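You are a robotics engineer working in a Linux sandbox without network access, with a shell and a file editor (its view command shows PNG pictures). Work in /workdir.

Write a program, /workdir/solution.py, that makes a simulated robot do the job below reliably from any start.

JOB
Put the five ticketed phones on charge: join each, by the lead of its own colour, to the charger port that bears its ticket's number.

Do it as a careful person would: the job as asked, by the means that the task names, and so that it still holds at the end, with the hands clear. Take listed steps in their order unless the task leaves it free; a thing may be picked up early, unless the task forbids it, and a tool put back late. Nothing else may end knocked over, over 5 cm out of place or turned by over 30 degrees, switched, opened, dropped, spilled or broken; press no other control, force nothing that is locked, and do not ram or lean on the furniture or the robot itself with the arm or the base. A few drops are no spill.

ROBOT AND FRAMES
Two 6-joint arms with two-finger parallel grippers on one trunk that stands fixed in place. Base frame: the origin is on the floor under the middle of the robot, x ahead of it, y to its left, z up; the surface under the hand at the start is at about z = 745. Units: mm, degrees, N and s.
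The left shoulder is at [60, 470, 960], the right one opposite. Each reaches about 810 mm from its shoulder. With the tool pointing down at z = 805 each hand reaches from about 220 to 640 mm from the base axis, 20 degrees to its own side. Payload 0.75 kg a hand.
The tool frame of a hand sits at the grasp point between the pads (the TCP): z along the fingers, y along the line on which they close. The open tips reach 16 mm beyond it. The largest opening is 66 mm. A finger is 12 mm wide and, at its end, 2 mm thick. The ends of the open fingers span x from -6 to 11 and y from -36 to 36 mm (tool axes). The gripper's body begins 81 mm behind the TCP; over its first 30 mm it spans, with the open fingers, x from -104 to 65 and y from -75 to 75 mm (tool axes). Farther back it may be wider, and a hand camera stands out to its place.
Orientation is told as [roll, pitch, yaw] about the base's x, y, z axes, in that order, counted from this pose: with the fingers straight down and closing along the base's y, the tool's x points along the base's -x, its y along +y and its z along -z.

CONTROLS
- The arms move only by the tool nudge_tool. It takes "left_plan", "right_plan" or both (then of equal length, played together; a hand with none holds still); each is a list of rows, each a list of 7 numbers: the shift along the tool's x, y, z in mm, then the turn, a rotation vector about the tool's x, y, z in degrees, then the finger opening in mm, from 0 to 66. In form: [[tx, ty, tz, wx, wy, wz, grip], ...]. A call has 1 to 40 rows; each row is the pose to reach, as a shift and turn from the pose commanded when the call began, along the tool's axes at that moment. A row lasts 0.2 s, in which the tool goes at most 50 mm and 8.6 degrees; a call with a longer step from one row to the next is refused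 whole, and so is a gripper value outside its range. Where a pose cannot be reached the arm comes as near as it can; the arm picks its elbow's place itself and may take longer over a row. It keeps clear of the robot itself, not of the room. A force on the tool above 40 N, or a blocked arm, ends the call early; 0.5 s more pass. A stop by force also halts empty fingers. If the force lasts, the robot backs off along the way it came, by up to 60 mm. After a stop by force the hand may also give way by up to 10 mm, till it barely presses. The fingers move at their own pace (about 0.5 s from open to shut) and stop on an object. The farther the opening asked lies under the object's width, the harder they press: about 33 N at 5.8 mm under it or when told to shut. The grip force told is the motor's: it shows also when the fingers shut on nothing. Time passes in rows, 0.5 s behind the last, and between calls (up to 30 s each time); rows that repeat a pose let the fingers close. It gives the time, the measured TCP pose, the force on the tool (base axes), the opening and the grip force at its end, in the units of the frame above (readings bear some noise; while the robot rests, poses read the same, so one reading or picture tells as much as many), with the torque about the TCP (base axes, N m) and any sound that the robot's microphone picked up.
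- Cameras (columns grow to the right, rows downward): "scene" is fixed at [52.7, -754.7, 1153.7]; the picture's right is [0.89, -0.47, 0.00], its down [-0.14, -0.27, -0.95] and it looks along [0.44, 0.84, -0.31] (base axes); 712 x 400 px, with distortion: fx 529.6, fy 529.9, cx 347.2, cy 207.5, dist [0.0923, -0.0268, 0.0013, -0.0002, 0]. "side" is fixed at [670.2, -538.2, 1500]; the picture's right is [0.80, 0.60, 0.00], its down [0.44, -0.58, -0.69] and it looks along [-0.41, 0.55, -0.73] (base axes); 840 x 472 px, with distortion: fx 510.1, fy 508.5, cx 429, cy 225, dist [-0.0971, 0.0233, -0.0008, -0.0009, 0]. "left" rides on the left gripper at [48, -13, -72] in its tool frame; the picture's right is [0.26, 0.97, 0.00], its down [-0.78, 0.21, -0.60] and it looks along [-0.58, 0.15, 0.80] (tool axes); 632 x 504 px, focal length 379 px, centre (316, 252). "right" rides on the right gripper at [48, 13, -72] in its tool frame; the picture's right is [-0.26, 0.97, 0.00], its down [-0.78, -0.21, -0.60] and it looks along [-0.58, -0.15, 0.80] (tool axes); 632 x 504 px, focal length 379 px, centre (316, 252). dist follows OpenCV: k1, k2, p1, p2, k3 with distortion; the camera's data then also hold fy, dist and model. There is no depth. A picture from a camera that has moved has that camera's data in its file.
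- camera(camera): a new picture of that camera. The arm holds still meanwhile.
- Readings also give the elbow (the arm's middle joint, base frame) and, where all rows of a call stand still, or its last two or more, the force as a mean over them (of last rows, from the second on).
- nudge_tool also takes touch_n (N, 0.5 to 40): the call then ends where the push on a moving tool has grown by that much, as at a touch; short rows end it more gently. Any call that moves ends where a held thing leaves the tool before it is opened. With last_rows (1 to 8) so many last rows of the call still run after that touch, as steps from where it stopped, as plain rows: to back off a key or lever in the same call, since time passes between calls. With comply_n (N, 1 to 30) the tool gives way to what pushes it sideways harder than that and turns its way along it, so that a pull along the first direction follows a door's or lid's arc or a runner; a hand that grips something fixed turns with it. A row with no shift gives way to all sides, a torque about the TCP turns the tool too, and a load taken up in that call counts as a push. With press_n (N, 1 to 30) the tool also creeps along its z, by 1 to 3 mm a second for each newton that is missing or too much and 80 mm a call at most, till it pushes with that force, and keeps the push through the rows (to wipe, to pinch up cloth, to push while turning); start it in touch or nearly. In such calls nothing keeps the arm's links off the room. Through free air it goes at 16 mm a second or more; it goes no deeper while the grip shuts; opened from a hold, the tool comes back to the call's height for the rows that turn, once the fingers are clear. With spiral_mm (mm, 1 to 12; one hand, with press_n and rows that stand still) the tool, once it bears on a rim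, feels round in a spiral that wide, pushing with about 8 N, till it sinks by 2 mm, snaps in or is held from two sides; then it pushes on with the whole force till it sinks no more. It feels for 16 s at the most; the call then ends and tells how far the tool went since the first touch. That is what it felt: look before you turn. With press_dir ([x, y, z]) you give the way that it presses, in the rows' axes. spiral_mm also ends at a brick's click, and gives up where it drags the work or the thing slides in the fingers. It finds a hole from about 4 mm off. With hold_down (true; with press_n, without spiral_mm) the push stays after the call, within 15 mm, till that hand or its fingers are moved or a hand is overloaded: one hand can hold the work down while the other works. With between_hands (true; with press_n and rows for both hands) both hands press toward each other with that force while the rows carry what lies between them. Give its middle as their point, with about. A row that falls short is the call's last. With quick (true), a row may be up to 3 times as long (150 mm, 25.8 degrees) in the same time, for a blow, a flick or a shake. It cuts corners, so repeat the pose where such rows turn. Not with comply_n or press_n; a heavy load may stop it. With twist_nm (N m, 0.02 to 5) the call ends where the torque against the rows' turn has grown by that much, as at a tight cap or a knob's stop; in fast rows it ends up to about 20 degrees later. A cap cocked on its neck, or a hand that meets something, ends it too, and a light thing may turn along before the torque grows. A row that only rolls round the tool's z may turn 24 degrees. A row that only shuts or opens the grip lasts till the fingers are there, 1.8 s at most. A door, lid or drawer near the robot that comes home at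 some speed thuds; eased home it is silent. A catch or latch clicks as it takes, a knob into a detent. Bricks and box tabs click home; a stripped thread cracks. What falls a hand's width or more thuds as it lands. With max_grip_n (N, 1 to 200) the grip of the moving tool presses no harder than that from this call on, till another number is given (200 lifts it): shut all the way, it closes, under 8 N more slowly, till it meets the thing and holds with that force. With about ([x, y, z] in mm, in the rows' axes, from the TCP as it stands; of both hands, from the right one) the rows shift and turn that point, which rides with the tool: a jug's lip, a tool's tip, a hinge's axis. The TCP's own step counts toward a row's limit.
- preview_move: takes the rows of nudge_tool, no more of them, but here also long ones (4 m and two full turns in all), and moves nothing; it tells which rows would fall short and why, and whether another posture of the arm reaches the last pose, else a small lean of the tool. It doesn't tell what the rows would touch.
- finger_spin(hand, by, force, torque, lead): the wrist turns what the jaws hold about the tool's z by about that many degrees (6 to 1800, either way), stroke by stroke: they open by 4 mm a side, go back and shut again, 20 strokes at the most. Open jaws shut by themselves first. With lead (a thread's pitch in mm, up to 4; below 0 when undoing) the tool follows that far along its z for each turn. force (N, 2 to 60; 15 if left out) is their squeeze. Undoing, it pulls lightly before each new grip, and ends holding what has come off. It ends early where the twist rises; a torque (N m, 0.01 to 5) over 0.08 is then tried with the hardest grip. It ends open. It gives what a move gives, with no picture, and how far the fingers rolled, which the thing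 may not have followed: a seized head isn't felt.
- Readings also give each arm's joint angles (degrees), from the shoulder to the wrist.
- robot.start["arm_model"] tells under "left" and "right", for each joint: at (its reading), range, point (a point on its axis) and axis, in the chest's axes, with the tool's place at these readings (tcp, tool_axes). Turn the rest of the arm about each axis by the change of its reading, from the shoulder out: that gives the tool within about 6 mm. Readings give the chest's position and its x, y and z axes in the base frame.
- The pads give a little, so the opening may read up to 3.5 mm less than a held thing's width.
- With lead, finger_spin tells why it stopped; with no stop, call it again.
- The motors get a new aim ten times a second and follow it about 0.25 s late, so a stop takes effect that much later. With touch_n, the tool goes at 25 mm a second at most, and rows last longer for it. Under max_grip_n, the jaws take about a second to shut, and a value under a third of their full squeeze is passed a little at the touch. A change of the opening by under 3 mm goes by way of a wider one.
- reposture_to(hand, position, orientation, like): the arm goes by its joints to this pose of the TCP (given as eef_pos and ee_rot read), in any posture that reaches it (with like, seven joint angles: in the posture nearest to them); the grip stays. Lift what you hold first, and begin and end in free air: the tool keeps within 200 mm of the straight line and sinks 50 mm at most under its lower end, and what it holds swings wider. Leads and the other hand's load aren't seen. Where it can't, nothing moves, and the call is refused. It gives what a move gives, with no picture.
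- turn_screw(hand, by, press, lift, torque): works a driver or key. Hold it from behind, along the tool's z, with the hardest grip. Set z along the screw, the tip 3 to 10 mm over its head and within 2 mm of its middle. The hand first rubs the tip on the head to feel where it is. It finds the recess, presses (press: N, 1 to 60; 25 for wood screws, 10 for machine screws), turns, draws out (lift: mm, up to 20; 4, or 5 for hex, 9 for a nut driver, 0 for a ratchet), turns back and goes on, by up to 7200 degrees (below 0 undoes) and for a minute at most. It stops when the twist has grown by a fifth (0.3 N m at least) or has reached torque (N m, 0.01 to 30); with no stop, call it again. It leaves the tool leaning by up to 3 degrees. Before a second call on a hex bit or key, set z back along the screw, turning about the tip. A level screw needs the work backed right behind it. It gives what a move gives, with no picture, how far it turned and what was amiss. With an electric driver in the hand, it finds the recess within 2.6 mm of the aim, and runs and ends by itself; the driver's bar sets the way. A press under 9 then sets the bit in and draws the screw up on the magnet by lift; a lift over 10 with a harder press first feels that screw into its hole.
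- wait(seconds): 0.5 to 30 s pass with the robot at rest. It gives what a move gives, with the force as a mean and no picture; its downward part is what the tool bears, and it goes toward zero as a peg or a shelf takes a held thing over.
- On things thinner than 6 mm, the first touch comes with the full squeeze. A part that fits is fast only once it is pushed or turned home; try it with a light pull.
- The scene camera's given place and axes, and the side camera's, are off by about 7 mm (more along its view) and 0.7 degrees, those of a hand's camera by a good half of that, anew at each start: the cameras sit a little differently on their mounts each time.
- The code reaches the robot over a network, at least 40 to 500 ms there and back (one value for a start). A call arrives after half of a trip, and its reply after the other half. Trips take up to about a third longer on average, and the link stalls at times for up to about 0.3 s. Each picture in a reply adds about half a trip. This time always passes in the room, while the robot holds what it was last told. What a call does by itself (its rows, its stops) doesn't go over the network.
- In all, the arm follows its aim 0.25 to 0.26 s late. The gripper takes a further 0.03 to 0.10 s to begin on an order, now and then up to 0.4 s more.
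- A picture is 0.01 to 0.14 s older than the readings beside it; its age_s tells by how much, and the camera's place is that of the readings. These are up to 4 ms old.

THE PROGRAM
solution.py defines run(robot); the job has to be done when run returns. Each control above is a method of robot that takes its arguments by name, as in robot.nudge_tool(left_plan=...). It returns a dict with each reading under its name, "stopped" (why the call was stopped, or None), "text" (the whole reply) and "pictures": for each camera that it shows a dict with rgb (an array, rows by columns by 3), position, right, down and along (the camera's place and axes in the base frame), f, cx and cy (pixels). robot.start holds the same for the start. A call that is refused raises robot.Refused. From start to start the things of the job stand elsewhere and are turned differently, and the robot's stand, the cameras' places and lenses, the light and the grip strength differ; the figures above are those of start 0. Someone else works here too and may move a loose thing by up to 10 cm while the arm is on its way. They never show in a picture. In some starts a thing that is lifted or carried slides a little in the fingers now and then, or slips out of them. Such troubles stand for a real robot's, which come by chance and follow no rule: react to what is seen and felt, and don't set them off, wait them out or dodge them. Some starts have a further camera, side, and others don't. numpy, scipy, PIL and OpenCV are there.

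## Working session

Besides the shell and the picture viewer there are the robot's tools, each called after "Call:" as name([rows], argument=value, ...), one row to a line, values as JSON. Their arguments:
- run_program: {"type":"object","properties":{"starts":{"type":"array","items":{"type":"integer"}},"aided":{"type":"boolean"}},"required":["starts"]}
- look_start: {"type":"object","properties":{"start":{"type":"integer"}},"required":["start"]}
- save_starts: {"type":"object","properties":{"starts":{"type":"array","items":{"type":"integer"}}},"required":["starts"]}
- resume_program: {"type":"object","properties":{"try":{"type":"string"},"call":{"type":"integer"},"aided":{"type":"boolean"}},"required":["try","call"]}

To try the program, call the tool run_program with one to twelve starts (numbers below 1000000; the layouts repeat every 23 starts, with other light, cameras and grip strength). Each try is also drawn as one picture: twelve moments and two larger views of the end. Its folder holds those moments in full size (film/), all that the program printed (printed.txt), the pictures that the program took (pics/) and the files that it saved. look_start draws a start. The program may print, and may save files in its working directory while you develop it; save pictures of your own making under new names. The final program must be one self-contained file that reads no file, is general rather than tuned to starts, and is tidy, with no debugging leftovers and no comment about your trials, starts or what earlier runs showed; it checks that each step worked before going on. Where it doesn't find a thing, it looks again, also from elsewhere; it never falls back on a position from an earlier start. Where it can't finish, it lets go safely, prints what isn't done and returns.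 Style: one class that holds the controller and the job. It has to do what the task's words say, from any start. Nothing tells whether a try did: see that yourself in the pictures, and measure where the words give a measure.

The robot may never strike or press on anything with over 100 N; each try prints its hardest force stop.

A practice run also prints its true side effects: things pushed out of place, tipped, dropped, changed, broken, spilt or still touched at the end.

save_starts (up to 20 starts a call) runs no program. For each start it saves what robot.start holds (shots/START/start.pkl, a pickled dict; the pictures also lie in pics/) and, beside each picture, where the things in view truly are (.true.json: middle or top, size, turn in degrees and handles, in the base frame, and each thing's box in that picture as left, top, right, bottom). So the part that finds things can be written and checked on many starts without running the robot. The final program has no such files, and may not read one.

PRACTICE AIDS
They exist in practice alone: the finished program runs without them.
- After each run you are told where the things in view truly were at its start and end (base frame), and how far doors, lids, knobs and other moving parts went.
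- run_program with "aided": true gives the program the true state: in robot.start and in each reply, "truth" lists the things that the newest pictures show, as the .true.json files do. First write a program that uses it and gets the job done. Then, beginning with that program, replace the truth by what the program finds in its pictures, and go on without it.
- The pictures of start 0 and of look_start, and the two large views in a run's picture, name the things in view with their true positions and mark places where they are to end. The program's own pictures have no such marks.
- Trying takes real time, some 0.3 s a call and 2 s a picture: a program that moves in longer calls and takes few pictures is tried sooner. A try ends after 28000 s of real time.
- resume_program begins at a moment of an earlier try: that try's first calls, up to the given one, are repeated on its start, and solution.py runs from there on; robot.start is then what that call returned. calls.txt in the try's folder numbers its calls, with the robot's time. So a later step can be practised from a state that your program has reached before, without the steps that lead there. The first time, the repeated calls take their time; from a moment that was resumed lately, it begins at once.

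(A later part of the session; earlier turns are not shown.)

```bash
cd /workdir && cat dev.py off.py xa.py xb.py mk.sh; wc -l runs/015*/notes.txt; head -c 6000 runs/015_start0/notes.txt
```

```text
import pickle, os, time, traceback
np.set_printoptions(suppress=True, linewidth=200, precision=1)
COL = ['purple', 'green', 'blue', 'yellow', 'red']
def say(*a): print(*a, file=open('notes.txt', 'a'))
def fmt(T): return '%s %s' % (T[:3, 3].round(1), Rotation.from_matrix(T[:3, :3] * [-1, 1, -1]).as_euler('xyz', degrees=True).round(1))
def fmp(T): return 'None' if T is None else '%s %s' % (T[:3, 3].round(1), Rotation.from_matrix(T[:3, :3]).as_euler('xyz', degrees=True).round(1))
def nm(p): return '%s %s' % (p.kind, COL[p.lead.number])
class Spy:
    def __init__(s, robot): s.r = robot; s.start = robot.start; s.n = 0; s.truth = {}; s.last = robot.start; s.Refused = robot.Refused; s.c = None; s.tn = {}
    def __getattr__(s, name):
        f = getattr(s.r, name)
        def call(**k):
            rep = f(**k); s.n += 1
            for t in rep.get('truth', []):
                s.truth[t['name']] = t; s.tn[t['name']] = s.n
                if 'phone' in t['name'] and s.c is None: s.c = round((t['centre'][1] - BAYS[COL.index(t['name'].split()[0])] - 5) / 50) * 50 + 5
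            if name != 'camera':
                s.last = rep
                if 'heard' in rep['text']: say('    heard', s.n, [l for l in rep['text'].split('\n') if 'heard' in l])
            return rep
        return call
class Dev(ChargingJob):
    def save(s, tag):
        d = {k: v for k, v in s.__dict__.items() if k != 'robot'}
        pickle.dump((s.robot.n, d), open('ck%04d.pkl' % s.robot.n, 'wb')); say('CK', s.robot.n, 't%.0f' % s.robot.last['time'], tag)
    def follow(s, arm, path):
        q0 = arm.joints
        try: super().follow(arm, path)
        finally: say('  #%d %s t%.0f' % (s.robot.n, arm.name[0], s.robot.last['time']), fmt(s.tool(arm)), 'want', ((path[-1] - q0)[:3] / DEG * 100).round().astype(int), 'miss', ((arm.joints - path[-1]) / DEG * 100).round().astype(int), 'F', arm.force, 'w', arm.width, 'j5 %.0f' % (arm.joints[4] / DEG), s.robot.last['stopped'] or '')
    def trim(s, arm, point, place):
        super().trim(arm, point, place); say('     trim to', np.array(place), 'off', carry(s.tool(arm), point) - place)
    def sight_rack(s, arm, view):
        a = s.tool(arm); view.n = s.robot.n
        pickle.dump((s.robot.n, s.arms.index(arm) if False else int(arm is s.arms[1]), {k: v for k, v in s.__dict__.items() if k not in ('robot', 'table')}, {k: t for k, t in s.robot.truth.items() if s.robot.tn[k] == s.robot.n}, s.robot.c), open('looks.pkl', 'ab'))
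        n = super().sight_rack(arm, view); d = twist(inverse(a) @ s.tool(arm))
        say('  #%d look %s' % (s.robot.n, arm.name[0]), n, (d[:3] / DEG).round(1), d[3:].round(1)); return n
    def survey(s):
        super().survey()
        for p in s.plugs: say('SURVEY', nm(p), p.hole, fmp(p.pose), true_plug(s, p, 99))
    def advance(s, plug, *a):
        s.save('ADVANCE ' + nm(plug))
        if s.robot.last['time'] > s.limit: raise TimeoutError
        try: return super().advance(plug, *a)
        except Exception as e: say('SETBACK', nm(plug), repr(e)); raise
    def find(s, plug):
        v = super().find(plug); say(' found', nm(plug), fmp(plug.pose), 'q %.2f' % s.spot_plug(v, plug).quality, true_plug(s, plug)); return v
    def plan_leg(s, view, plug):
        t = time.process_time(); l = super().plan_leg(view, plug); say(' leg', l.arm.name, 'direct' if l.direct else 'relay', 'cost %.1f grip %.1f' % (l.cost, l.grip.cost), fmt(l.grip.pose), l.grip.opening, 'cpu %.1f' % (time.process_time() - t)); return l
    def free_spot(s, *a):
        t = time.process_time(); p = super().free_spot(*a); say(' spot', fmp(p), 'cpu %.1f' % (time.process_time() - t)); return p
    def set_grip(s, arm, width):
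        super().set_grip(arm, width); say(' grip', width, '->', arm.width, s.robot.last[arm.name + '_grip_force'], 'F', arm.force)
    def sight_held_plug(s, arm, view):
        ok = super().sight_held_plug(arm, view); p = arm.held
        say(' held', ok, fmt(inverse(p.in_hand)), ok and round(p.fit.share, 2), fmp(s.tool(arm) @ p.in_hand), true_plug(s, p)); return ok
    def sight_seated_plug(s, view, p):
        o = super().sight_seated_plug(view, p); say(' seated', nm(p), o, round(p.fit.share, 2), p.fit.value[3:], true_plug(s, p)); return o
    def send(s, arm, commands):
        try: super().send(arm, commands)
        finally:
            if s.feeding: p = arm.held; say('      #%d tip' % s.robot.n, carry(s.tool(arm), nose_tip(p)) - (0, p.hole, 40), 'F', arm.force, 'M', (arm.torque * 1000).round(), 'e', ((arm.command - arm.joints - s.softness(arm, arm.joints)[0]) / DEG).round(1), 'w', arm.width)
    feeding = False; limit = 1e9
    def feed(s, arm, mouth):
        p = arm.held; a = carry(s.tool(arm), nose_tip(p)) - (0, p.hole, 40); s.feeding = True; n = s.robot.n
        try: d = super().feed(arm, mouth)
        finally: s.feeding = False
        say(' FEED', arm.name, nm(p), mouth - (p.hole, 40), 'from', a, 'to', carry(s.tool(arm), nose_tip(p)) - (0, p.hole, 40), 'SNAP' if s.snapped else 'no', 'depth %.1f' % d, 'calls', s.robot.n - n)
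        if s.peek:
            keep = p.in_hand, arm.state, arm.covariance; s.sight_held_plug(arm, s.look(arm)); p.in_hand, arm.state, arm.covariance = keep
        return d
    peek = False
    def inspect(s):
        s.save('INSPECT'); r = super().inspect(); say('INSPECTED', r); return r
def resume(robot, path):
    j = Dev.__new__(Dev); n, d = pickle.load(open(path, 'rb')); j.__dict__.update(d); j.robot = Spy(robot); j.robot.n = n
    for arm in j.arms:
        if arm.name + '_eef_pos' in robot.start:
            q = arm.joints; j.take_readings(arm, robot.start); arm.command = arm.command + arm.joints - q
    return j
def true_plug(j, plug, age=0):
    name = nm(plug) + ' plug'; t = j.robot.truth.get(name)
    if not t or j.robot.tn[name] < j.robot.n - age: return ''
    a = (t['yaw'] + 90) * DEG; d = (plug.size.body[0] - plug.size.nose[0]) / 2
    return 'TRUE %s yaw %s tilt %s' % ((np.array(t['centre']) - (525, j.robot.c or 0, 745) + (d * np.cos(a), d * np.sin(a), 0)).round(1), t['yaw'] + 90, t.get('tilt'))
import pickle,json,glob,cv2,numpy as np,time,sys
np.set_printoptions(suppress=True,linewidth=190,precision=2)
exec(''.join(open(f).read() for f in sorted(glob.glob('/workdir/src/[a-y]_*.py'))))
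def getpic(path):
    c=json.load(open(path[:-4]+'.json')); c['rgb']=cv2.imread(path)[:,:,::-1]; return c
class Fake:
    def __init__(s,st): s.start=pickle.load(open(f'/workdir/shots/{st}/start.pkl','rb'))
    def camera(s,camera): return {'pictures':{camera:getpic(s.path)}}
def replay(job,arm,path):
    job.robot.path=path; v=job.look(arm); v.path=path; return v
from tools import montage,zoom
def dots(im,v,cam,P,col,s=1,r=1):
    for u in project(v,cam,np.array(P,float)):
        if np.abs(u).max()<3000: cv2.circle(im,tuple(int(round(x)) for x in (u+.5)*s-.5),r,col,-1)
    return im
def raw(v,s=1): return cv2.resize(cv2.imread(v.path),None,fx=s,fy=s,interpolation=cv2.INTER_CUBIC)
PAL=np.array([(0,0,0),(200,200,200),(40,80,120),(255,0,255),(0,100,0)],np.uint8)
def looks(run):
    f=open(f'/workdir/runs/{run}/looks.pkl','rb'); L=[]
    while True:
        try: L.append(pickle.load(f))
        except EOFError: break
    P=sorted(p for p in glob.glob(f'/workdir/runs/{run}/pics/*.png') if not p.split('/')[-1].startswith('000_') and ('left' in p or 'right' in p))
    P.sort(key=lambda p:int(p.split('/')[-1].split('_')[0]))
    P=P[-len(L):] if len(P)>len(L) else P
    return {l[0]:(l,p) for l,p in zip(L,P)}
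HUE=[-92,128,-138,45,1]
COL = ['purple', 'green', 'blue', 'yellow', 'red']
def nm(p): return '%s %s' % (p.kind, COL[p.lead.number])
def again(entry, chart=False, rack=True):
    import copy
    (n,a,d,truth,c),p=entry; job=ChargingJob.__new__(ChargingJob); job.__dict__.update(copy.deepcopy(d)); job.table=np.full(MAP_SHAPE,UNSEEN,np.uint8)
    arm=job.arms[a]; v=job.new_view(arm,getpic(p)); v.path=p; v.rack_points=job.sight_rack(arm,v) if rack else 0; v.camera=job.camera(arm); v.truth=truth; v.c=c; v.n=n
    if chart: job.chart(v)
    return job,arm,v
def truepos(v,plug):
    t=v.truth.get(nm(plug)+' plug')
    if not t: return None
    a=(t['yaw']+90)*DEG; d=(plug.size.body[0]-plug.size.nose[0])/2; up=(t.get('tilt',90)-90)*DEG
    return np.array(t['centre'])-(525,v.c,745)+d*np.array([np.cos(a)*np.cos(up),np.sin(a)*np.cos(up),np.sin(up)]), t['yaw']+90, t.get('tilt',90)-90
MP=np.array([(200,50,150),(0,200,0),(255,80,0),(0,220,255),(0,0,255),(180,180,180),(0,0,0)],np.uint8)
def fmp(T): return 'None' if T is None else '%s %s' % (T[:3, 3].round(1), Rotation.from_matrix(T[:3, :3]).as_euler('xyz', degrees=True).round(1))
def outline(im,v,pose,size,s,col=(0,255,255)):
    cam=inverse(pose)@v.camera; e=plug_edges(cam[:3,3],size)
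    o=unit(np.cross(e.tangent,e.point-cam[:3,3])); o*=-np.sign((o*e.higher).sum(1,keepdims=True)); P=e.point+o*e.radius[:,None]
    dots(im,v,cam,P[e.shown],col,s); dots(im,v,cam,P[~e.shown],(0,0,255),s); return im
def crop(im,v,P,s,n=400):
    u=project(v,v.camera,np.array([P],float))[0]*s; return cv2.getRectSubPix(im,(n,n),(float(u[0]),float(u[1])))
def run(robot):
    try: Dev(Spy(robot)).work()
    except Exception: say(traceback.format_exc()); raise
    say('END')
MOST_SETBACKS = 1
class Quick(Dev):
    limit = 420; peek = True
    def look_down(s, place, arms):
        s.tries = getattr(s, 'tries', 0) + 1
        if s.tries > 3: raise RuntimeError('not found quickly')
        return super().look_down(place, arms)
    def advance(s, *a): s.tries = 0; return super().advance(*a)
    def inspect(s): raise TimeoutError
def run(robot):
    try: Quick(Spy(robot)).work()
    except TimeoutError: pass
    except Exception: say(traceback.format_exc()); raise
    say('END')
#!/bin/bash
cd /workdir && cat src/[a-y]_*.py dev.py "$1" > solution.py && python -m py_compile solution.py
   354 runs/015_start0/notes.txt
   381 runs/015_start1/notes.txt
   441 runs/015_start10/notes.txt
   324 runs/015_start2/notes.txt
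   298 runs/015_start7/notes.txt
   313 runs/015_start9/notes.txt
  2111 total
  #1 r t4 [-205.1 -449.9  211.4] [-0.2  0.4 -0.2] want [-2886 -1641  4502] miss [  6  54  20  -4 -29  27] F [1.8 1.7 0.2] w 66.1 j5 69 
  #2 l t6 [-127.1   48.7  209.9] [  0.2 -24.3  -0.4] want [ -26 -788 2107] miss [ 10  46  14  55 -16 -36] F [ 1.6 -1.8  0. ] w 66.0 j5 59 
  #3 look l 154 [ 0.   0.9 -3. ] [-0.  76.4 -0.1]
  #4 l t11 [-148.6   11.9  187.9] [ -0.2 -10.5   0.1] want [  549  2245 -3458] miss [ 31 -62  59 -40 -34  45] F [-2.3  3.3 -0.3] w 66.0 j5 78 
  #5 look l 117 [-0.3 -0.  -0.1] [2.  0.8 0.5]
  #6 l t14 [-121.7  255.8  184.7] [  0.2 -14.9   0.6] want [-2234 -3337  5338] miss [-27  75 -69 -21  16  44] F [ 1.8 -2.1 -0.4] w 66.0 j5 52 
  #7 look l 51 [ 0.  0. -0.] [-0.6 -0.1  0. ]
  #8 l t18 [-159.2    2.5  153.3] [-0.3 -5.4 -0.4] want [ 2255  3769 -5515] miss [ -14 -103  127  -21  -74  -52] F [-2.3  3.5  0.2] w 66.0 j5 78 
  #9 look l 123 [-0. -0. -0.] [ 0.  0. -0.]
  #10 l t21 [-159.   148.7  151.6] [-0.  -5.5  0.5] want [-1052 -2318  4043] miss [ 20  -3 -26 -47  -2  88] F [ 1.2 -3.2 -0.6] w 66.0 j5 61 
  #11 look l 102 [-0.  0.  0.] [-0.1 -0.1 -0.1]
  #12 l t24 [-160.1  258.7  147.7] [ 0.2 -4.9  0.1] want [-1223 -1222  1845] miss [ 23  43  -8 -15 -16  39] F [ 2.1 -1.7 -0.2] w 66.0 j5 54 
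  #13 look l 48 [0. 0. 0.] [0. 0. 0.]
  #14 l t27 [-206.5  366.1  215.4] [-0.1 -0.4 -0.1] want [-1466 -1961   842] miss [ -2 -54  73  -4 -62 -12] F [ 2.3 -0.8  0.2] w 66.0 j5 68 
  #15 r t30 [-124.5 -210.5  217.5] [  0.1 -25.3   0.1] want [ 3213  2727 -3100] miss [ -3 -31   5 -17  -4 -12] F [-0.9 -2.6  0.2] w 66.1 j5 59 
  #16 look r 196 [ 0.9 -2.  -2.8] [-6.3 79.5 -2. ]
  #17 r t34 [-145.1  -16.9  189.9] [  0.2 -10.4   0.1] want [  404  2328 -3479] miss [ 36  -1 -83 -21  48  16] F [-2.5 -3.5 -1. ] w 66.1 j5 79 
  #18 look r 114 [ 0.2 -0.1  0.2] [ 0.7 -0.8  0.5]
  #19 r t38 [-121.6 -264.9  187.1] [ -0.7 -14.8  -0.7] want [-2204 -3406  5472] miss [-24  26 -31 -60  75  80] F [2.  2.2 0. ] w 66.1 j5 53 
  #20 look r 95 [ 0.2  0.  -0.1] [ 0.7 -0.1  0.2]
  #21 r t40 [-160.3 -175.8  149.9] [-0.4 -5.4  1. ] want [ 1009  1166 -1011] miss [ 21 -13  23 -62 -11 -50] F [-1.7 -1.5  0.3] w 66.1 j5 59 
  #22 look r 120 [-0.1  0.  -0. ] [0.1 0.2 0.3]
  #23 r t43 [-161.  -293.3  150.1] [-0.3 -4.8 -0.5] want [-1383 -1197  1714] miss [-24 -26  30 -24  28  40] F [ 1.3  1.2 -0.4] w 66.1 j5 53 
  #24 look r 81 [0.1 0.  0. ] [ 0.3 -0.   0.2]
  #25 r t46 [-157.6 -362.3  151.4] [-0.4 -5.1 -0.3] want [-1090  -502   645] miss [-31  12 -45 -46  38  31] F [ 1.9  0.6 -0.4] w 66.1 j5 51 
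  #26 look r 43 [ 0. -0. -0.] [ 0.1 -0.1  0.1]
SURVEY large purple 0 [-110.5  -98.5    4. ] [-0.6 -0.7 19.9] TRUE [-111.   -98.2    4. ] yaw 19.0 tilt 90
SURVEY small purple -310 [-101.3 -142.9    3.7] [-0.   0.  20.3] TRUE [-101.7 -142.2    4. ] yaw 19.0 tilt 88
SURVEY large green 31 [-47.8 153.9   4.7] [0.9 0.9 4.9] TRUE [-47.6 153.6   4. ] yaw 4.0 tilt 90
SURVEY small green -220 [-50.1 100.7   3.5] [ 0.2  0.2 -4.3] TRUE [-50.3 100.4   4. ] yaw -4.0 tilt 90
SURVEY large blue -62 [-146.4  258.6    4.1] [-0.1  0.1 33.6] TRUE [-146.9  257.6    4. ] yaw 33.0 tilt 90
SURVEY small blue -130 [-121.8  218.2    3.5] [-0.1 -0.4 32.9] TRUE [-121.7  217.9    4. ] yaw 34.0 tilt 90
SURVEY large yellow 62 [ -56.2 -247.4    4.1] [  0.1   1.1 -26.1] TRUE [ -56.4 -246.7    4. ] yaw -26.0 tilt 90
SURVEY small yellow 130 [ -84.1 -290.2    3.9] [ -0.    0.1 -24.6] TRUE [ -84.  -290.6    4. ] yaw -24.0 tilt 90
SURVEY large red -31 [-96.5  16.6   4.3] [-0.   0.5  9.7] TRUE [-96.7  16.5   4. ] yaw 10.0 tilt 90
SURVEY small red 220 [-87.7 -35.2   3.4] [-1.5  0.2  8.9] TRUE [-88.4 -34.5   4. ] yaw 10.0 tilt 90
CK 26 t46 ADVANCE large green
  #27 r t66 [-204.1 -370.5  215.2] [-0.3 -0.   0.4] want [   24 -1142  -146] miss [ 31  11   7 -30 -10   2] F [ 0.8  0.3 -1.2] w 66.1 j5 69 
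  #28 l t69 [-74.5 153.3 128. ] [-0.1 -0.5 -0.4] want [ 1795  4689 -4708] miss [ -5 -39  10 -23 -18 -40] F [-2.5  1.9 -0.2] w 66.0 j5 69 
  #29 look l 90 [ 0. -0.  0.] [-0.  -0.1  0.6]
 found large green [-47.6 153.9   4.6] [-0.3  0.2  5. ] q 0.81 TRUE [-47.6 153.6   4. ] yaw 4.0 tilt 90
 leg left direct cost 0.1 grip 0.1 [-17.4   0.   16.4] [  0. -33.   0.] 30.7 cpu 0.2
  #30 l t75 [-69.3 149.2  45.3] [  0.3 -32.8   4.4] want [ 991   91 2429] miss [  -8   65 -107   84   22 -139] F [-0.4 -0.1  0.8] w 40.9 j5 34 
  #31 look l 57 [-0.1 -0.  -0. ] [ 0.1 -0.3 -0.3]
  #32 l t78 [-62.9 152.6  31.1] [  0.3 -33.1   4.5] want [-101  210  -20] miss [ 11   9 -18   5  33  -7] F [-1.5  1.3  1.2] w 31.1 j5 33 
  #33 l t79 [-62.3 152.4  29.8] [ -0.  -33.2   4.8] want [ -3  46 -22] miss [ -2 -28  29 -71 -35  85] F [-0.3  0.8  1.7] w 31.1 j5 32 
     trim to [-57.5 153.4  12.4] off [ 0.6 -0.5  1.8]
  #34 l t80 [-63.3 152.9  19.6] [  0.7 -32.5   4.8] want [  1 144 -61] miss [  2   8 -22  70  31 -20] F [-3.4  2.2  3.8] w 30.9 j5 33 
     trim to [-57.5 153.4   4.4] off [-0.6  0.2 -0.4]
 grip 0 -> 15.7 33.2 F [-1.5  1.7  1.8]
  #36 l t84 [-89.1 152.1  61.4] [  0.7 -32.2   5.3] want [ 268 -799  415] miss [-5 33 13  4 21 50] F [ 2.1 -1.6 -2.4] w 15.7 j5 36 
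  #37 look l 17 [ 0.  0. -0.] [ 0. -0. -0.]
 held True [-16.6  -0.2  15. ] [  0.4 -33.5  -0. ] 0.82 [-72.4 154.   46.3] [0.3 1.3 5.5] TRUE [-73.6 153.7  46. ] yaw 5.0 tilt 90
  #38 l t88 [-56.3  31.3  69.7] [  1.  -33.2  -0.5] want [  512  1615 -3330] miss [ 23 -11  16  14  51 -29] F [-0.1  0.1  0.2] w 15.7 j5 49 
  #39 l t90 [-49.6  32.2  56.2] [  0.5 -33.3  -0.2] want [-58 211 -92] miss [-11 -31  29  22   5 -39] F [-2.4  3.1  1.1] w 15.7 j5 47 
  #40 look l 51 [ 0. -0. -0.] [ 0.4  0.  -0.2]
 held True [-16.2  -0.2  14.7] [  0.8 -33.   -0.1] 0.89 [-33.1  32.4  41.6] [-0.3 -0.4 -0.4] TRUE [-33.6  32.   41. ] yaw 0.0 tilt 91
  #41 l t93 [-39.3  30.2  54.1] [  0.6 -33.1   0.2] want [ -87  203 -391] miss [ 12  -3  21 -15 -19  49] F [-1.9  2.9  0.7] w 15.7 j5 49 
  #42 look l 55 [-0. -0.  0.] [-0.  -0.1  0. ]
 held True [-15.9  -0.   14.7] [ -0.  -32.7   0.5] 0.89 [-22.6  30.1  39.6] [ 0.5 -0.3 -0. ] TRUE [-22.6  30.   39. ] yaw 0.0 tilt 91
  #43 l t95 [-31
```

```bash
cd /workdir && grep -h -A2 -E "FEED" runs/015_start*/notes.txt | grep -E "FEED|held" | cut -c1-200; grep -H -E "SETBACK" runs/015*/notes.txt
```

```text
 FEED left large green [0. 0.] from [-2.4  0.3  0.6] to [ 8.6 -0.4 -0. ] SNAP depth 8.6 calls 15
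 held True [-16.2  -0.1  14.7] [  0.4 -32.8  -0.3] 0.89 [-0.  30.4 40. ] [-1.1 -1.2  2.6] TRUE [-0.6 30.3 40. ] yaw 2.0 tilt 91
 FEED right large blue [0. 0.] from [-2.6 -0.3  0.2] to [8.1 0.4 0.6] SNAP depth 8.3 calls 16
 held True [-16.8   0.1  15.4] [ -0.5 -32.3   0.3] 0.73 [ -0.7 -61.4  40.3] [ 1.4 -2.2 -1.6] TRUE [ -0.6 -62.3  39. ] yaw -2.0 tilt 93
 FEED right large red [0. 0.] from [-0.5  2.3  2.8] to [8.4 0.2 0.7] SNAP depth 8.4 calls 16
 held True [-18.4   0.1  14.9] [ -0.5 -33.1   0.5] 0.79 [ -1.1 -30.3  40.3] [ 2.2 -1.6 -2.2] TRUE [ -1.6 -30.3  40. ] yaw -2.0 tilt 92
 FEED right large purple [0. 0.] from [-2.3  0.4 -0.4] to [7.4 0.3 0.8] SNAP depth 7.6 calls 17
 held True [-15.7   0.   15.9] [ -0.4 -32.    0.2] 0.74 [-1.9  0.3 40.3] [ 1.9 -2.6 -1.1] TRUE [-1.6 -0.1 39. ] yaw -1.0 tilt 93
 FEED left large green [0. 0.] from [-3.3 -0.2 -0.1] to [8.8 0.3 0.3] SNAP depth 9.2 calls 19
 held True [-18.3  -0.1  15.7] [  0.6 -34.3  -1. ] 0.91 [-0.3 30.7 39.9] [-0.9  0.1  1.3] TRUE [-1.6 31.1 40. ] yaw 1.0 tilt 90
 FEED left large red [0. 0.] from [-3.1 -0.3  0. ] to [ 8.6  0.4 -0.3] SNAP depth 8.8 calls 21
 held True [-17.6  -0.1  16.8] [  0.1 -30.1  -0.2] 0.88 [ -0.  -31.2  39.7] [-0.8 -2.7  1.8] TRUE [ -0.6 -31.7  39. ] yaw 2.0 tilt 93
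 FEED left small red [0. 0.] from [-2.3 -0.3  0. ] to [6.6 0.1 0.3] SNAP depth 6.7 calls 15
 held True [-15.3  -0.1  15.3] [  0.4 -23.5  -1.2] 0.9 [  0.7 219.7  39.8] [-0.  -2.3  0.8] TRUE [  0.8 220.   39. ] yaw 0.0 tilt 92
 FEED left large purple [0. 0.] from [-3.4 -0.3 -0.2] to [9.  0.4 0.2] SNAP depth 9.1 calls 19
 held True [-18.5   1.2  16.4] [ -5.1 -33.3   1.9] 0.91 [-0.  -0.2 40. ] [-0.6 -1.4  2.4] TRUE [-0.6 -0.7 40. ] yaw 2.0 tilt 92
 FEED left large blue [0. 0.] from [-2.4 -0.3  0.6] to [8.2 0.5 0.2] SNAP depth 7.9 calls 18
 held True [-16.4  -0.2  16.9] [  0.7 -32.8  -1.1] 0.86 [ -0.5 -62.2  39.8] [-0.2 -1.3  1.9] TRUE [ -1.6 -62.9  40. ] yaw 1.0 tilt 91
 FEED left large blue [0. 0.] from [-1.   0.1  0.3] to [ 7.  -0.6  0.7] SNAP depth 6.9 calls 13
 held True [-13.3   0.   16.2] [  0.2 -30.7   0.6] 0.79 [ -1.3 -62.5  40.3] [-1.6 -1.9  2.1] TRUE [ -1.6 -62.7  39. ] yaw 2.0 tilt 92
 FEED left small blue [0. 0.] from [-2.1 -0.4  0.4] to [ 1.8 -0.8  0.2] no depth 1.8 calls 16
 held True [-19.2  -0.   17.2] [  0.7 -34.2  -0.6] 0.85 [  -3.8 -130.7   40.1] [-0.8  0.8  1.8] TRUE [  -4.3 -130.7   40. ] yaw 2.0 tilt 89
 FEED left small blue [0. 0.] from [-0.8  0.3 -0.2] to [ 1.1 -0.7 -0.2] no depth 1.1 calls 8
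 held True [-17.7  -0.   17.2] [  0.8 -31.9   0.2] 0.93 [  -4.7 -130.8   40.4] [-1.2 -3.1  0.8] TRUE [  -4.3 -130.8   40. ] yaw 1.0 tilt 91
 FEED left small blue [ 0.  -0.8] from [-1.3  0.2 -0.8] to [ 1.4 -0.9 -0.5] no depth 1.5 calls 8
 held True [-16.6   0.   16.8] [  0.7 -30.1  -0. ] 0.81 [  -5.3 -131.    40.5] [-0.3 -4.6  1. ] TRUE [  -4.3 -130.8   39. ] yaw 1.0 tilt 93
 FEED left small blue [0.  0.8] from [-2.8 -0.4  0.8] to [-0.1 -0.4  0.9] no depth -0.1 calls 14
 held True [-16.6   0.1  16.8] [  0.6 -30.1   0.1] 0.93 [  -5.9 -130.6   40.6] [-0.6 -3.5  1.5] TRUE [  -4.3 -130.7   39. ] yaw 2.0 tilt 92
 FEED left small blue [0.8 0. ] from [-1.8  1.5  0.5] to [0.2 1.2 0. ] no depth 0.3 calls 9
 held True [-19.1  -0.2  17.1] [  1.1 -31.3  -0.6] 0.89 [  -4.1 -128.6   39.7] [-1.   0.5  1.5] TRUE [  -5.3 -128.8   40. ] yaw 1.0 tilt 90
 FEED left small blue [-0.8  0. ] from [-1.4 -0.9 -0.2] to [-0.4  0.7 -0.2] no depth -0.3 calls 7
 held True [-17.   -0.1  16.6] [  1.1 -29.   -0.4] 0.96 [  -5.7 -129.4   40.2] [-1.2 -2.   0.8] TRUE [  -5.3 -128.8   39. ] yaw 1.0 tilt 92
 FEED left large red [0. 0.] from [-2.7 -0.7 -0.2] to [ 7.1 -0.5  1.2] SNAP depth 7.0 calls 11
 held True [-17.3  -0.3  15.4] [  1.9 -33.5  -1.7] 0.81 [ -1.4 -31.4  40.4] [-0.4  0.3  1.5] TRUE [ -1.6 -31.9  40. ] yaw 1.0 tilt 89
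 FEED left large green [0. 0.] from [-2.4 -0.   0.5] to [ 8.5 -0.4  0.2] SNAP depth 8.4 calls 20
 held True [-10.6  -0.   14.3] [  0.6 -17.3   0.1] 0.84 [-1.  30.4 40.3] [-1.5 -1.1  0.9] TRUE [-0.6 31.1 40. ] yaw 1.0 tilt 91
 FEED left small red [0. 0.] from [-1.8  0.  -0.3] to [ 5.9 -0.4  0.7] SNAP depth 5.6 calls 9
 held True [-14.5   0.2  17.3] [ -0.6 -18.2  -0.5] 0.85 [  0.  219.6  40.5] [-0.1 -0.9  0.9] TRUE [ -0.2 219.   40. ] yaw 0.0 tilt 92
 FEED left large green [0. 0.] from [-1.4 -0.2 -0.1] to [ 9.1 -0.1  0.1] SNAP depth 9.2 calls 15
 held True [-18.   -0.3  15.5] [  0.7 -33.1  -0.7] 0.87 [ 0.2 30.9 40. ] [-1.  -1.1  2.5] TRUE [-0.6 30.3 40. ] yaw 2.0 tilt 91
 FEED right small purple [0. 0.] from [-2.4  0.  -0.4] to [ 2.4 -0.3  0.2] no depth 2.6 calls 10
 held True [-14.2  -0.1  16.9] [ -0.4 -29.5   0.1] 0.93 [  -4.6 -309.9   40.1] [ 1.4 -1.1 -0.6] TRUE [  -4.3 -310.2   39. ] yaw -1.0 tilt 92
 FEED right small purple [0. 0.] from [-2.4  0.5 -0.3] to [ 2.4  0.3 -0.1] no depth 2.7 calls 14
 held True [-14.2  -0.3  16.8] [ -0.  -29.7  -0.2] 0.85 [  -4.7 -309.6   40.1] [ 0.4 -0.4 -0.3] TRUE [  -4.3 -310.2   39. ] yaw -1.0 tilt 92
 FEED right small purple [ 0.  -0.8] from [-1.6 -0.2 -0.2] to [ 6.6  1.1 -0.5] SNAP depth 6.8 calls 12
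 held True [-13.7  -0.2  16.7] [ -0.3 -28.2  -0.3] 0.92 [  -0.1 -308.9   39.8] [ 0.8 -2.3 -0.8] TRUE [  -0.3 -309.2   39. ] yaw -1.0 tilt 94
 FEED left large green [0. 0.] from [-2.3  0.2 -0.6] to [7.9 0.4 0.2] SNAP depth 7.8 calls 21
 held True [-15.2   0.1  15. ] [ -0.1 -31.8  -0.6] 0.85 [-0.4 30.7 40.1] [-1.7 -2.1  1.2] TRUE [-0.6 31.1 40. ] yaw 1.0 tilt 92
 FEED left large red [0. 0.] from [-2.   0.2  0.5] to [ 8.1 -0.1  0.4] SNAP depth 8.2 calls 16
 held True [-16.7   0.1  16. ] [ -0.  -33.2  -0. ] 0.88 [ -0.8 -31.6  40.5] [-1.4 -1.6  1.9] TRUE [ -0.6 -31.7  40. ] yaw 2.0 tilt 92
 FEED left large blue [0. 0.] from [-3.  -0.3  0.2] to [ 7.6 -0.1  0.6] SNAP depth 7.1 calls 19
 held True [-15.9   0.   14.9] [  0.5 -33.2  -0.7] 0.97 [ -0.7 -62.5  40.2] [-2.  -1.8  1.3] TRUE [ -0.6 -61.9  39. ] yaw 1.0 tilt 92
 FEED left large purple [0. 0.] from [-1.7  0.5  0.4] to [ 9.2 -0.3  0. ] SNAP depth 9.1 calls 16
 held True [-18.   -0.3  14.5] [  1.1 -31.9  -0.3] 0.88 [-0.4 -0.1 40.2] [-1.  -1.3  2.3] TRUE [-0.6  0.3 40. ] yaw 2.0 tilt 91
 FEED left large red [0. 0.] from [-2.7 -0.4 -0.1] to [ 8.5 -0.1  0.4] SNAP depth 8.4 calls 19
 held True [-17.9   0.2  16.7] [ -1.3 -31.1   0.2] 0.81 [ -0.6 -31.3  40.1] [-1.2 -1.4  1.9] TRUE [ -0.6 -31.7  40. ] yaw 2.0 tilt 91
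 FEED left large green [0. 0.] from [-1.2  0.4 -0. ] to [ 8.5  0.5 -0.3] SNAP depth 8.2 calls 19
 held True [-16.   -0.1  17.4] [  0.1 -28.4  -0.4] 0.88 [-0.5 31.3 39.9] [-1.1 -1.1  1.1] TRUE [-1.6 31.1 40. ] yaw 1.0 tilt 91
runs/015_start0/notes.txt:SETBACK small blue RuntimeError('the plug no longer lies where it lay')
runs/015_start0/notes.txt:SETBACK small red RuntimeError('not found quickly')
runs/015_start1/notes.txt:SETBACK small green RuntimeError('the plug no longer lies where it lay')
runs/015_start10/notes.txt:SETBACK small blue RuntimeError('the plug did not go into its hole')
runs/015_start7/notes.txt:SETBACK large purple RuntimeError('the right hand cannot reach that far')
runs/015_start7/notes.txt:SETBACK small green RuntimeError('not found quickly')
runs/015_start9/notes.txt:SETBACK small green RuntimeError('not found quickly')
```

```bash
cd /workdir && grep -n -B18 "FEED left small blue \[0. 0.\] from \[-2.1" runs/015_start10/notes.txt | cut -c1-170;  grep -B14 "FEED right small purple" runs/015_start2/notes.txt | cut -c1-170; grep -h -B16 "FEED left small red" runs/015_start*/notes.txt | cut -c1-170
```

```text
117-  #81 l t154 [ -26.9 -130.8   58.1] [  0.2 -33.    1.1] want [-15  13 -24] miss [  4   1  -8  -1   5 -17] F [-1.7  1.3  1. ] w 11.4 j5 50 
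118-     trim to [  -2. -130.   40.] off [-0.1 -0.4  0.4]
119-      #82 tip [-2.1 -0.4  0.2] F [-1.4  2.1  0.2] M [30. 10. 20.] e [-0.3  1.  -0.7 -0.5 -0.   0.4] w 11.4
120-      #83 tip [-1.9 -0.1  0.2] F [-2.6  3.5  1.1] M [-20.  20. -20.] e [-0.3  0.9 -0.4 -0.5 -0.2  0.5] w 11.4
121-      #84 tip [-1.8 -0.1  0.2] F [-2.3  2.2  0.6] M [-20.  40. -40.] e [-0.3  1.  -0.5 -0.5 -0.2  0.5] w 11.4
122-      #85 tip [-1.6 -0.1  0.2] F [-2.9  2.5  1. ] M [-40.  10. -70.] e [-0.3  1.  -0.5 -0.5 -0.2  0.5] w 11.4
123-      #86 tip [-1.7 -0.   0.3] F [-2.3  3.1 -0.1] M [-30.  30. -50.] e [-0.4  1.1 -0.7 -0.4 -0.1  0.4] w 11.4
124-      #87 tip [-1.7  0.   0.2] F [-3.4  2.5  1. ] M [ 10. -20.   0.] e [-0.4  1.  -0.6 -0.4 -0.1  0.2] w 11.4
125-      #88 tip [-1.6 -0.1  0.2] F [-1.8  2.3  1.2] M [  0.  10. -30.] e [-0.3  1.  -0.6 -0.4 -0.1  0.2] w 11.4
126-      #89 tip [-1.5 -0.1  0.2] F [-2.6  1.7  1.6] M [  0.  20. -20.] e [-0.3  1.1 -0.6 -0.4 -0.1  0.2] w 11.4
127-      #90 tip [-0.7  0.5  0.2] F [-3.5  2.1  1. ] M [ 30.  70. -20.] e [-0.7  1.  -0.7 -0.3 -0.3  0.1] w 11.4
128-      #91 tip [-0.4  0.4  0.1] F [-4.8  3.3  1.6] M [-50.  10.   0.] e [-0.7  1.1 -0.8 -0.3 -0.3  0.2] w 11.4
129-      #92 tip [ 0.6 -0.   0.2] F [-6.4  3.7  2.9] M [ 50.  30. 110.] e [-1.   1.  -0.7 -0.7 -0.4  0.2] w 11.4
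130-      #93 tip [ 0.9 -0.3  0.2] F [-7.2  3.5  1.9] M [100. 100.  90.] e [-1.1  1.1 -0.9 -0.7 -0.3  0.3] w 11.4
131-      #94 tip [ 1.  -0.4  0.2] F [-7.7  4.1  1.7] M [ 70. 100.  70.] e [-1.5  1.  -1.  -0.8 -0.3  0.2] w 11.4
132-      #95 tip [ 1.6 -0.4  0.2] F [-7.9  3.1  0.8] M [ 20. 130.  20.] e [-1.9  0.9 -1.  -0.9 -0.3  0.1] w 11.4
133-      #96 tip [ 1.8 -0.5  0.1] F [-9.2  3.5  2.1] M [ 30. 120.  60.] e [-1.9  0.9 -0.9 -0.9 -0.4  0.1] w 11.4
134-      #97 tip [ 1.8 -0.8  0.2] F [-0.4 -1.3  2.1] M [ 20. -20.  20.] e [-0.  -0.   0.   0.1 -0.  -0.2] w 11.4
135: FEED left small blue [0. 0.] from [-2.1 -0.4  0.4] to [ 1.8 -0.8  0.2] no depth 1.8 calls 16
  #152 r t350 [ -26.6 -309.9   56.8] [  1.  -29.9  -0.9] want [ -55   84 -112] miss [ -9   6 -18  61  -6 -66] F [-1.9 -1.7  1. ] w 11.5 j5 22 
     trim to [  -6.7 -310.    40. ] off [0.6 0.4 0.1]
  #153 r t351 [ -23.  -310.2   56.3] [  0.7 -30.1  -0.8] want [-22  31 -50] miss [  7  17 -21 -31  25   1] F [-1.  -1.1  0.4] w 11.5 j5 22 
     trim to [  -3. -310.   40.] off [ 0.7  0.  -0.4]
      #154 tip [-2.   0.8 -0.3] F [-0.5 -0.5 -0.9] M [-30.   0. -30.] e [-0.3  0.6 -0.5 -0.   0.1  0.3] w 11.5
      #155 tip [-1. -0. -0.] F [-2.7  0.1  2.2] M [-20. -40. -40.] e [-0.3  0.5 -0.4  0.1  0.2  0.2] w 11.5
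      #156 tip [-0.9  0.1  0.1] F [-2.7 -0.8  2.6] M [ 10. -20. -40.] e [-0.3  0.6 -0.5 -0.   0.2  0.4] w 11.5
      #157 tip [-0.6 -0.1  0. ] F [-3.6 -1.   0.4] M [30.  0.  0.] e [-0.4  0.6 -0.6 -0.6  0.2  0.6] w 11.5
      #158 tip [ 1.  -0.9  1. ] F [-3.1 -0.3 -0.3] M [50. 50. 20.] e [-0.6  0.5 -0.9 -0.   0.1  0.2] w 11.5
      #159 tip [ 1.3 -0.6  0. ] F [-4.7 -0.8  1.4] M [-10.  40. -50.] e [-0.1  0.7 -1.2  0.5  0.2 -0.4] w 11.5
      #160 tip [ 1.5 -0.4 -0. ] F [-6.8 -2.2  1.1] M [  0.  20. -10.] e [-0.3  0.6 -1.2 -0.   0.  -0.3] w 11.5
      #161 tip [ 2.3 -0.1  0.1] F [-7.7 -2.8  0.5] M [-20. 120. -90.] e [-0.9  0.5 -1.4 -0.   0.  -0.3] w 11.5
      #162 tip [ 2.6 -0.1  0.1] F [-9.5 -2.1  1.1] M [-20. 110. -70.] e [-0.9  0.6 -1.5 -0.1  0.  -0.2] w 11.5
      #163 tip [ 2.4 -0.3  0.2] F [2.4 0.6 1. ] M [  40. -120.   20.] e [-0.   0.  -0.   0.4  0.2 -0.2] w 11.5
 FEED right small purple [0. 0.] from [-2.4  0.  -0.4] to [ 2.4 -0.3  0.2] no depth 2.6 calls 10
--
      #170 tip [-2.3  0.6 -0.3] F [-1.4 -0.3  1.7] M [-50. -10.   0.] e [-0.3  0.6 -0.5  0.4  0.3 -0.4] w 11.5
      #171 tip [-2.   0.7 -0.3] F [-0.7 -0.7  1.3] M [-20.  30. -10.] e [-0.4  0.5 -0.4  0.3  0.3 -0.3] w 11.5
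      #172 tip [-2.   0.7 -0.4] F [-1.7  0.   1.8] M [-80. -40.   0.] e [-0.5  0.5 -0.5  0.7  0.4 -0.7] w 11.5
      #173 tip [-1.9  0.7 -0.4] F [-1.9  1.   1.8] M [-10.   0. -30.] e [-0.5  0.4 -0.3  0.6  0.4 -0.6] w 11.5
      #174 tip [-2.   0.1 -0.4] F [0.  0.6 2.4] M [ 40. -70.  20.] e [-0.5  0.3 -0.1 -0.2  0.1  0.3] w 11.5
      #175 tip [-1.9  0.  -0.5] F [-1.2  0.4  2.8] M [-10. -90. -20.] e [-0.4  0.3 -0.2 -0.7  0.1  0.4] w 11.5
      #176 tip [-0.6 -0.7  0.6] F [-1.   1.2 -0.3] M [20. 30. 30.] e [-0.5  0.3 -0.2  0.   0.1 -0.3] w 11.5
      #177 tip [-0.5 -0.7  0.6] F [-1.6  0.6  0. ] M [30. 60. 50.] e [-0.4  0.5 -0.4  0.   0.  -0.4] w 11.5
      #178 tip [-0.3 -0.7  0.6] F [-2.8 -0.7 -0.2] M [10. 20. 20.] e [-0.5  0.5 -0.5 -0.7 -0.4  0.1] w 11.5
      #179 tip [ 2.3 -0.7  1.5] F [-2.1 -0.8 -0.2] M [-40.  30.   0.] e [-0.4  0.6 -0.8 -0.8 -0.1  0.3] w 11.5
      #180 tip [ 2.4  0.1 -0.2] F [-4.2 -0.2  0. ] M [-20.  40. -20.] e [-0.7  0.6 -1.  -0.8 -0.1  0.3] w 11.5
      #181 tip [ 2.5 -0.1 -0.1] F [-7.  -0.2 -0.9] M [60. 80. 40.] e [-1.   0.5 -1.2 -0.4 -0.4 -0.2] w 11.5
      #182 tip [ 2.7  0.5 -0.2] F [-8.8 -0.8 -0.1] M [-30. 170. -30.] e [-1.   0.5 -1.5 -0.3 -0.3 -0.5] w 11.5
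      #183 tip [ 2.4  0.3 -0.1] F [ 0.9 -0.5  2.2] M [   0. -110.  -40.] e [-0.   0.   0.  -0.1 -0.1  0. ] w 11.5
 FEED right small purple [0. 0.] from [-2.4  0.5 -0.3] to [ 2.4  0.3 -0.1] no depth 2.7 calls 14
--
     trim to [  -2.  -310.    39.2] off [ 0.4 -0.2  0.6]
      #195 tip [-1.1  0.1 -0.1] F [-4.6 -2.   7.5] M [-70. -90. -50.] e [-0.2  0.8 -0.7  0.5  0.  -0.5] w 11.6
      #196 tip [ 0.3  0.7 -0.4] F [-3.9 -2.   6.9] M [-30. -50. -20.] e [-0.2  0.7 -0.3 -0.3  0.   0.2] w 11.6
      #197 tip [ 1.   0.8 -0.4] F [-3.2 -1.5  7.5] M [-60. -70.   0.] e [-0.4  0.8 -0.4 -0.4  0.1  0.6] w 11.6
      #198 tip [ 1.8  0.7 -0.3] F [-4.7 -1.5  8.2] M [  10. -120.   10.] e [-0.5  0.8 -0.5  0.1  0.1  0.1] w 11.6
      #199 tip [ 2.1  0.6 -0.4] F [-3.5 -1.2  9.2] M [-30. -90.   0.] e [-0.6  0.8 -0.4  0.2  0.   0.1] w 11.6
      #200 tip [ 2.5  0.5 -0.5] F [-7.3 -2.4  8.3] M [  10. -120.  -30.] e [-0.7  0.8 -0.6 -0.5  0.   0.1] w 11.6
      #201 tip [ 3.   0.6 -0.6] F [-10.3  -2.    9.1] M [-20.  10. -30.] e [-1.   0.7 -0.8 -0.7 -0.1  0.5] w 11.6
      #202 tip [ 3.1  0.9 -0.7] F [-10.8  -3.4   9.5] M [   0. -120.    0.] e [-1.   0.7 -0.9 -0.7 -0.1  0.5] w 11.6
      #203 tip [ 3.5  1.  -0.8] F [-10.7  -3.7   8.5] M [-60.  10. -50.] e [-1.2  0.6 -1.  -0.8 -0.3  0.3] w 11.6
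      #204 tip [ 3.7  0.9 -0.9] F [-12.1  -2.2   8.8] M [-20. -20. -60.] e [-1.2  0.6 -1.1 -0.9 -0.3  0.3] w 11.6
    heard 205 ['heard: snap']
      #205 tip [ 6.8  1.1 -0.6] F [-14.1  -0.9   7.5] M [ 30. 170.  50.] e [-1.4  0.3 -0.9 -0.2 -0.4 -0.6] w 11.6
      #206 tip [ 6.6  1.1 -0.5] F [-1.9 -1.4  7. ] M [ -60. -100.   20.] e [ 0.1  0.1  0.  -0.6  0.1  0.6] w 11.6
 FEED right small purple [ 0.  -0.8] from [-1.6 -0.2 -0.2] to [ 6.6  1.1 -0.5] SNAP depth 6.8 calls 12
      #132 tip [-1.6 -0.7  0.2] F [-2.   0.6  0.6] M [-10. -10. -30.] e [-0.4  0.6 -0.4  0.4 -0.4 -0.4] w 11.7
      #133 tip [-0.7 -0.8  0.3] F [-3.4  1.1  1.7] M [-10. -10.  10.] e [-0.4  0.6 -0.4  0.6 -0.4 -0.7] w 11.7
      #134 tip [-0.2 -0.9  0.3] F [-4.8  1.1  2.6] M [-10. -30.  40.] e [-0.5  0.6 -0.3  0.3 -0.6 -0.5] w 11.7
      #135 tip [ 0.5 -0.9  0.3] F [-5.   0.7  2.9] M [-10.  20.  50.] e [-0.5  0.6 -0.4 -0.2 -0.6 -0.1] w 11.7
      #136 tip [ 0.8 -0.9  0.3] F [-7.2  1.2  4.9] M [ 10. -10. -20.] e [-0.6  0.7 -0.4 -0.4 -0.5  0. ] w 11.7
      #137 tip [ 1.6 -0.1 -0. ] F [-9.   0.4  5. ] M [ 0. 20. 10.] e [-0.8  0.5 -0.6  0.2 -0.7 -0.4] w 11.7
      #138 tip [ 1.9 -0.1  0. ] F [-9.1  2.1  6.6] M [  0. -50.   0.] e [-0.8  0.6 -0.7  0.4 -0.6 -0.7] w 11.7
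      #139 tip [ 2.1 -0.1  0.2] F [-10.    1.5   4.4] M [20. 40. 10.] e [-1.   0.6 -0.8  0.4 -0.8 -1. ] w 11.7
      #140 tip [ 2.6 -0.   0.2] F [-10.8   2.3   4.7] M [ 10.  80. 110.] e [-1.   0.5 -1.  -0.2 -1.1 -0.5] w 11.7
      #141 tip [3.  0.2 0.2] F [-12.5   2.    6.2] M [ 60. 100.  40.] e [-1.   0.6 -1.2  0.1 -1.  -0.7] w 11.7
      #142 tip [3.2 0.2 0.2] F [-12.1   2.2   5.4] M [ 70. 110.  60.] e [-1.   0.5 -1.1 -0.2 -0.9 -0.3] w 11.7
      #143 tip [4.7 0.5 0.3] F [-9.6  0.7  2. ] M [ 30. 130.  40.] e [-1.2  0.3 -1.3  0.3 -1.1 -0.9] w 11.7
      #144 tip [4.9 0.5 0.2] F [-9.8  0.6  2.7] M [ 40. 130.  60.] e [-1.2  0.4 -1.5  0.6 -1.  -1.2] w 11.7
    heard 145 ['heard: snap']
      #145 tip [6.7 0.6 0.4] F [-13.1   1.1   2.4] M [  0. 140.  60.] e [-1.2  0.3 -1.5  0.2 -0.9 -1. ] w 11.7
      #146 tip [6.6 0.1 0.3] F [ 0.3 -0.5  3.1] M [ 30.   0. -10.] e [-0.1  0.  -0.1  1.   0.2 -1.2] w 11.7
 FEED left small red [0. 0.] from [-2.3 -0.3  0. ] to [6.6 0.1 0.3] SNAP depth 6.7 calls 15
--
  #290 l t427 [-27.8 219.9  58.5] [ -0.6 -18.2  -0.1] want [  -7   65 -125] miss [-17 -22  15  72 -31 -92] F [-1.2  0.1 -0.1] w 11.5 j5 24 
     trim to [ -7.3 220.   40. ] off [ 0.4 -0.2  1.3]
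  #291 l t428 [-24.9 220.3  57.1] [ -0.5 -18.7   0. ] want [-13  59 -69] miss [ 10 -16  45 -84 -61  85] F [-1.1  0.2  0.2] w 11.5 j5 23 
     trim to [ -3.4 220.   40. ] off [-0.4  0.3  0. ]
  #292 l t429 [-22.9 220.   56.7] [ -0.5 -18.8   0. ] want [ -2  22 -34] miss [ 0  8 -6 -3  1  0] F [-1.8 -0.6  0.4] w 11.5 j5 23 
     trim to [ -2. 220.  40.] off [ 0.2  0.  -0.3]
      #293 tip [-1.4 -0.1 -0. ] F [-2.4  1.   0.8] M [  0. -20.  10.] e [-0.3  0.6 -0.5  0.4  0.3 -0.4] w 11.5
      #294 tip [ 0.4 -0.7  0.3] F [-3.3  0.  -1. ] M [ 10. 120.  40.] e [-0.3  0.4 -0.4 -0.3 -0.2  0.2] w 11.5
      #295 tip [ 0.9 -0.1 -0.2] F [-6.8 -0.5  0.9] M [-50.  40. -20.] e [-0.5  0.4 -0.4 -0.1 -0.7 -0.1] w 11.5
      #296 tip [ 1.  -0.1 -0.2] F [-7.  -0.4  2.6] M [ 20. 140.   0.] e [-0.5  0.6 -0.8  0.3 -0.6 -0.6] w 11.4
      #297 tip [ 2.5 -0.3 -0.3] F [-9.3  0.9  1.9] M [ 10. 200.  10.] e [-0.4  0.3 -0.8 -0.4 -0.7  0.2] w 11.4
      #298 tip [ 2.7 -0.2 -0.4] F [-10.8   1.3   2.8] M [ 10. 130.  60.] e [-0.6  0.4 -0.9 -0.3 -0.7  0.1] w 11.4
      #299 tip [ 3.1 -0.1 -0.2] F [-11.4   0.9   0.9] M [ 40. 230.  40.] e [-0.7  0.2 -1.  -0.3 -1.2 -0.1] w 11.4
    heard 300 ['heard: snap']
      #300 tip [ 5.6 -0.1  0.8] F [-11.6   1.3  -0.5] M [ 40. 250.  60.] e [-0.7  0.1 -1.2 -0.  -1.4 -0.2] w 11.4
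      #301 tip [ 5.9 -0.4  0.7] F [-1.8  0.5 -0.7] M [ 30. 140.  30.] e [ 0.  -0.   0.1 -0.1 -0.3 -0. ] w 11.4
 FEED left small red [0. 0.] from [-1.8  0.  -0.3] to [ 5.9 -0.4  0.7] SNAP depth 5.6 calls 9
```

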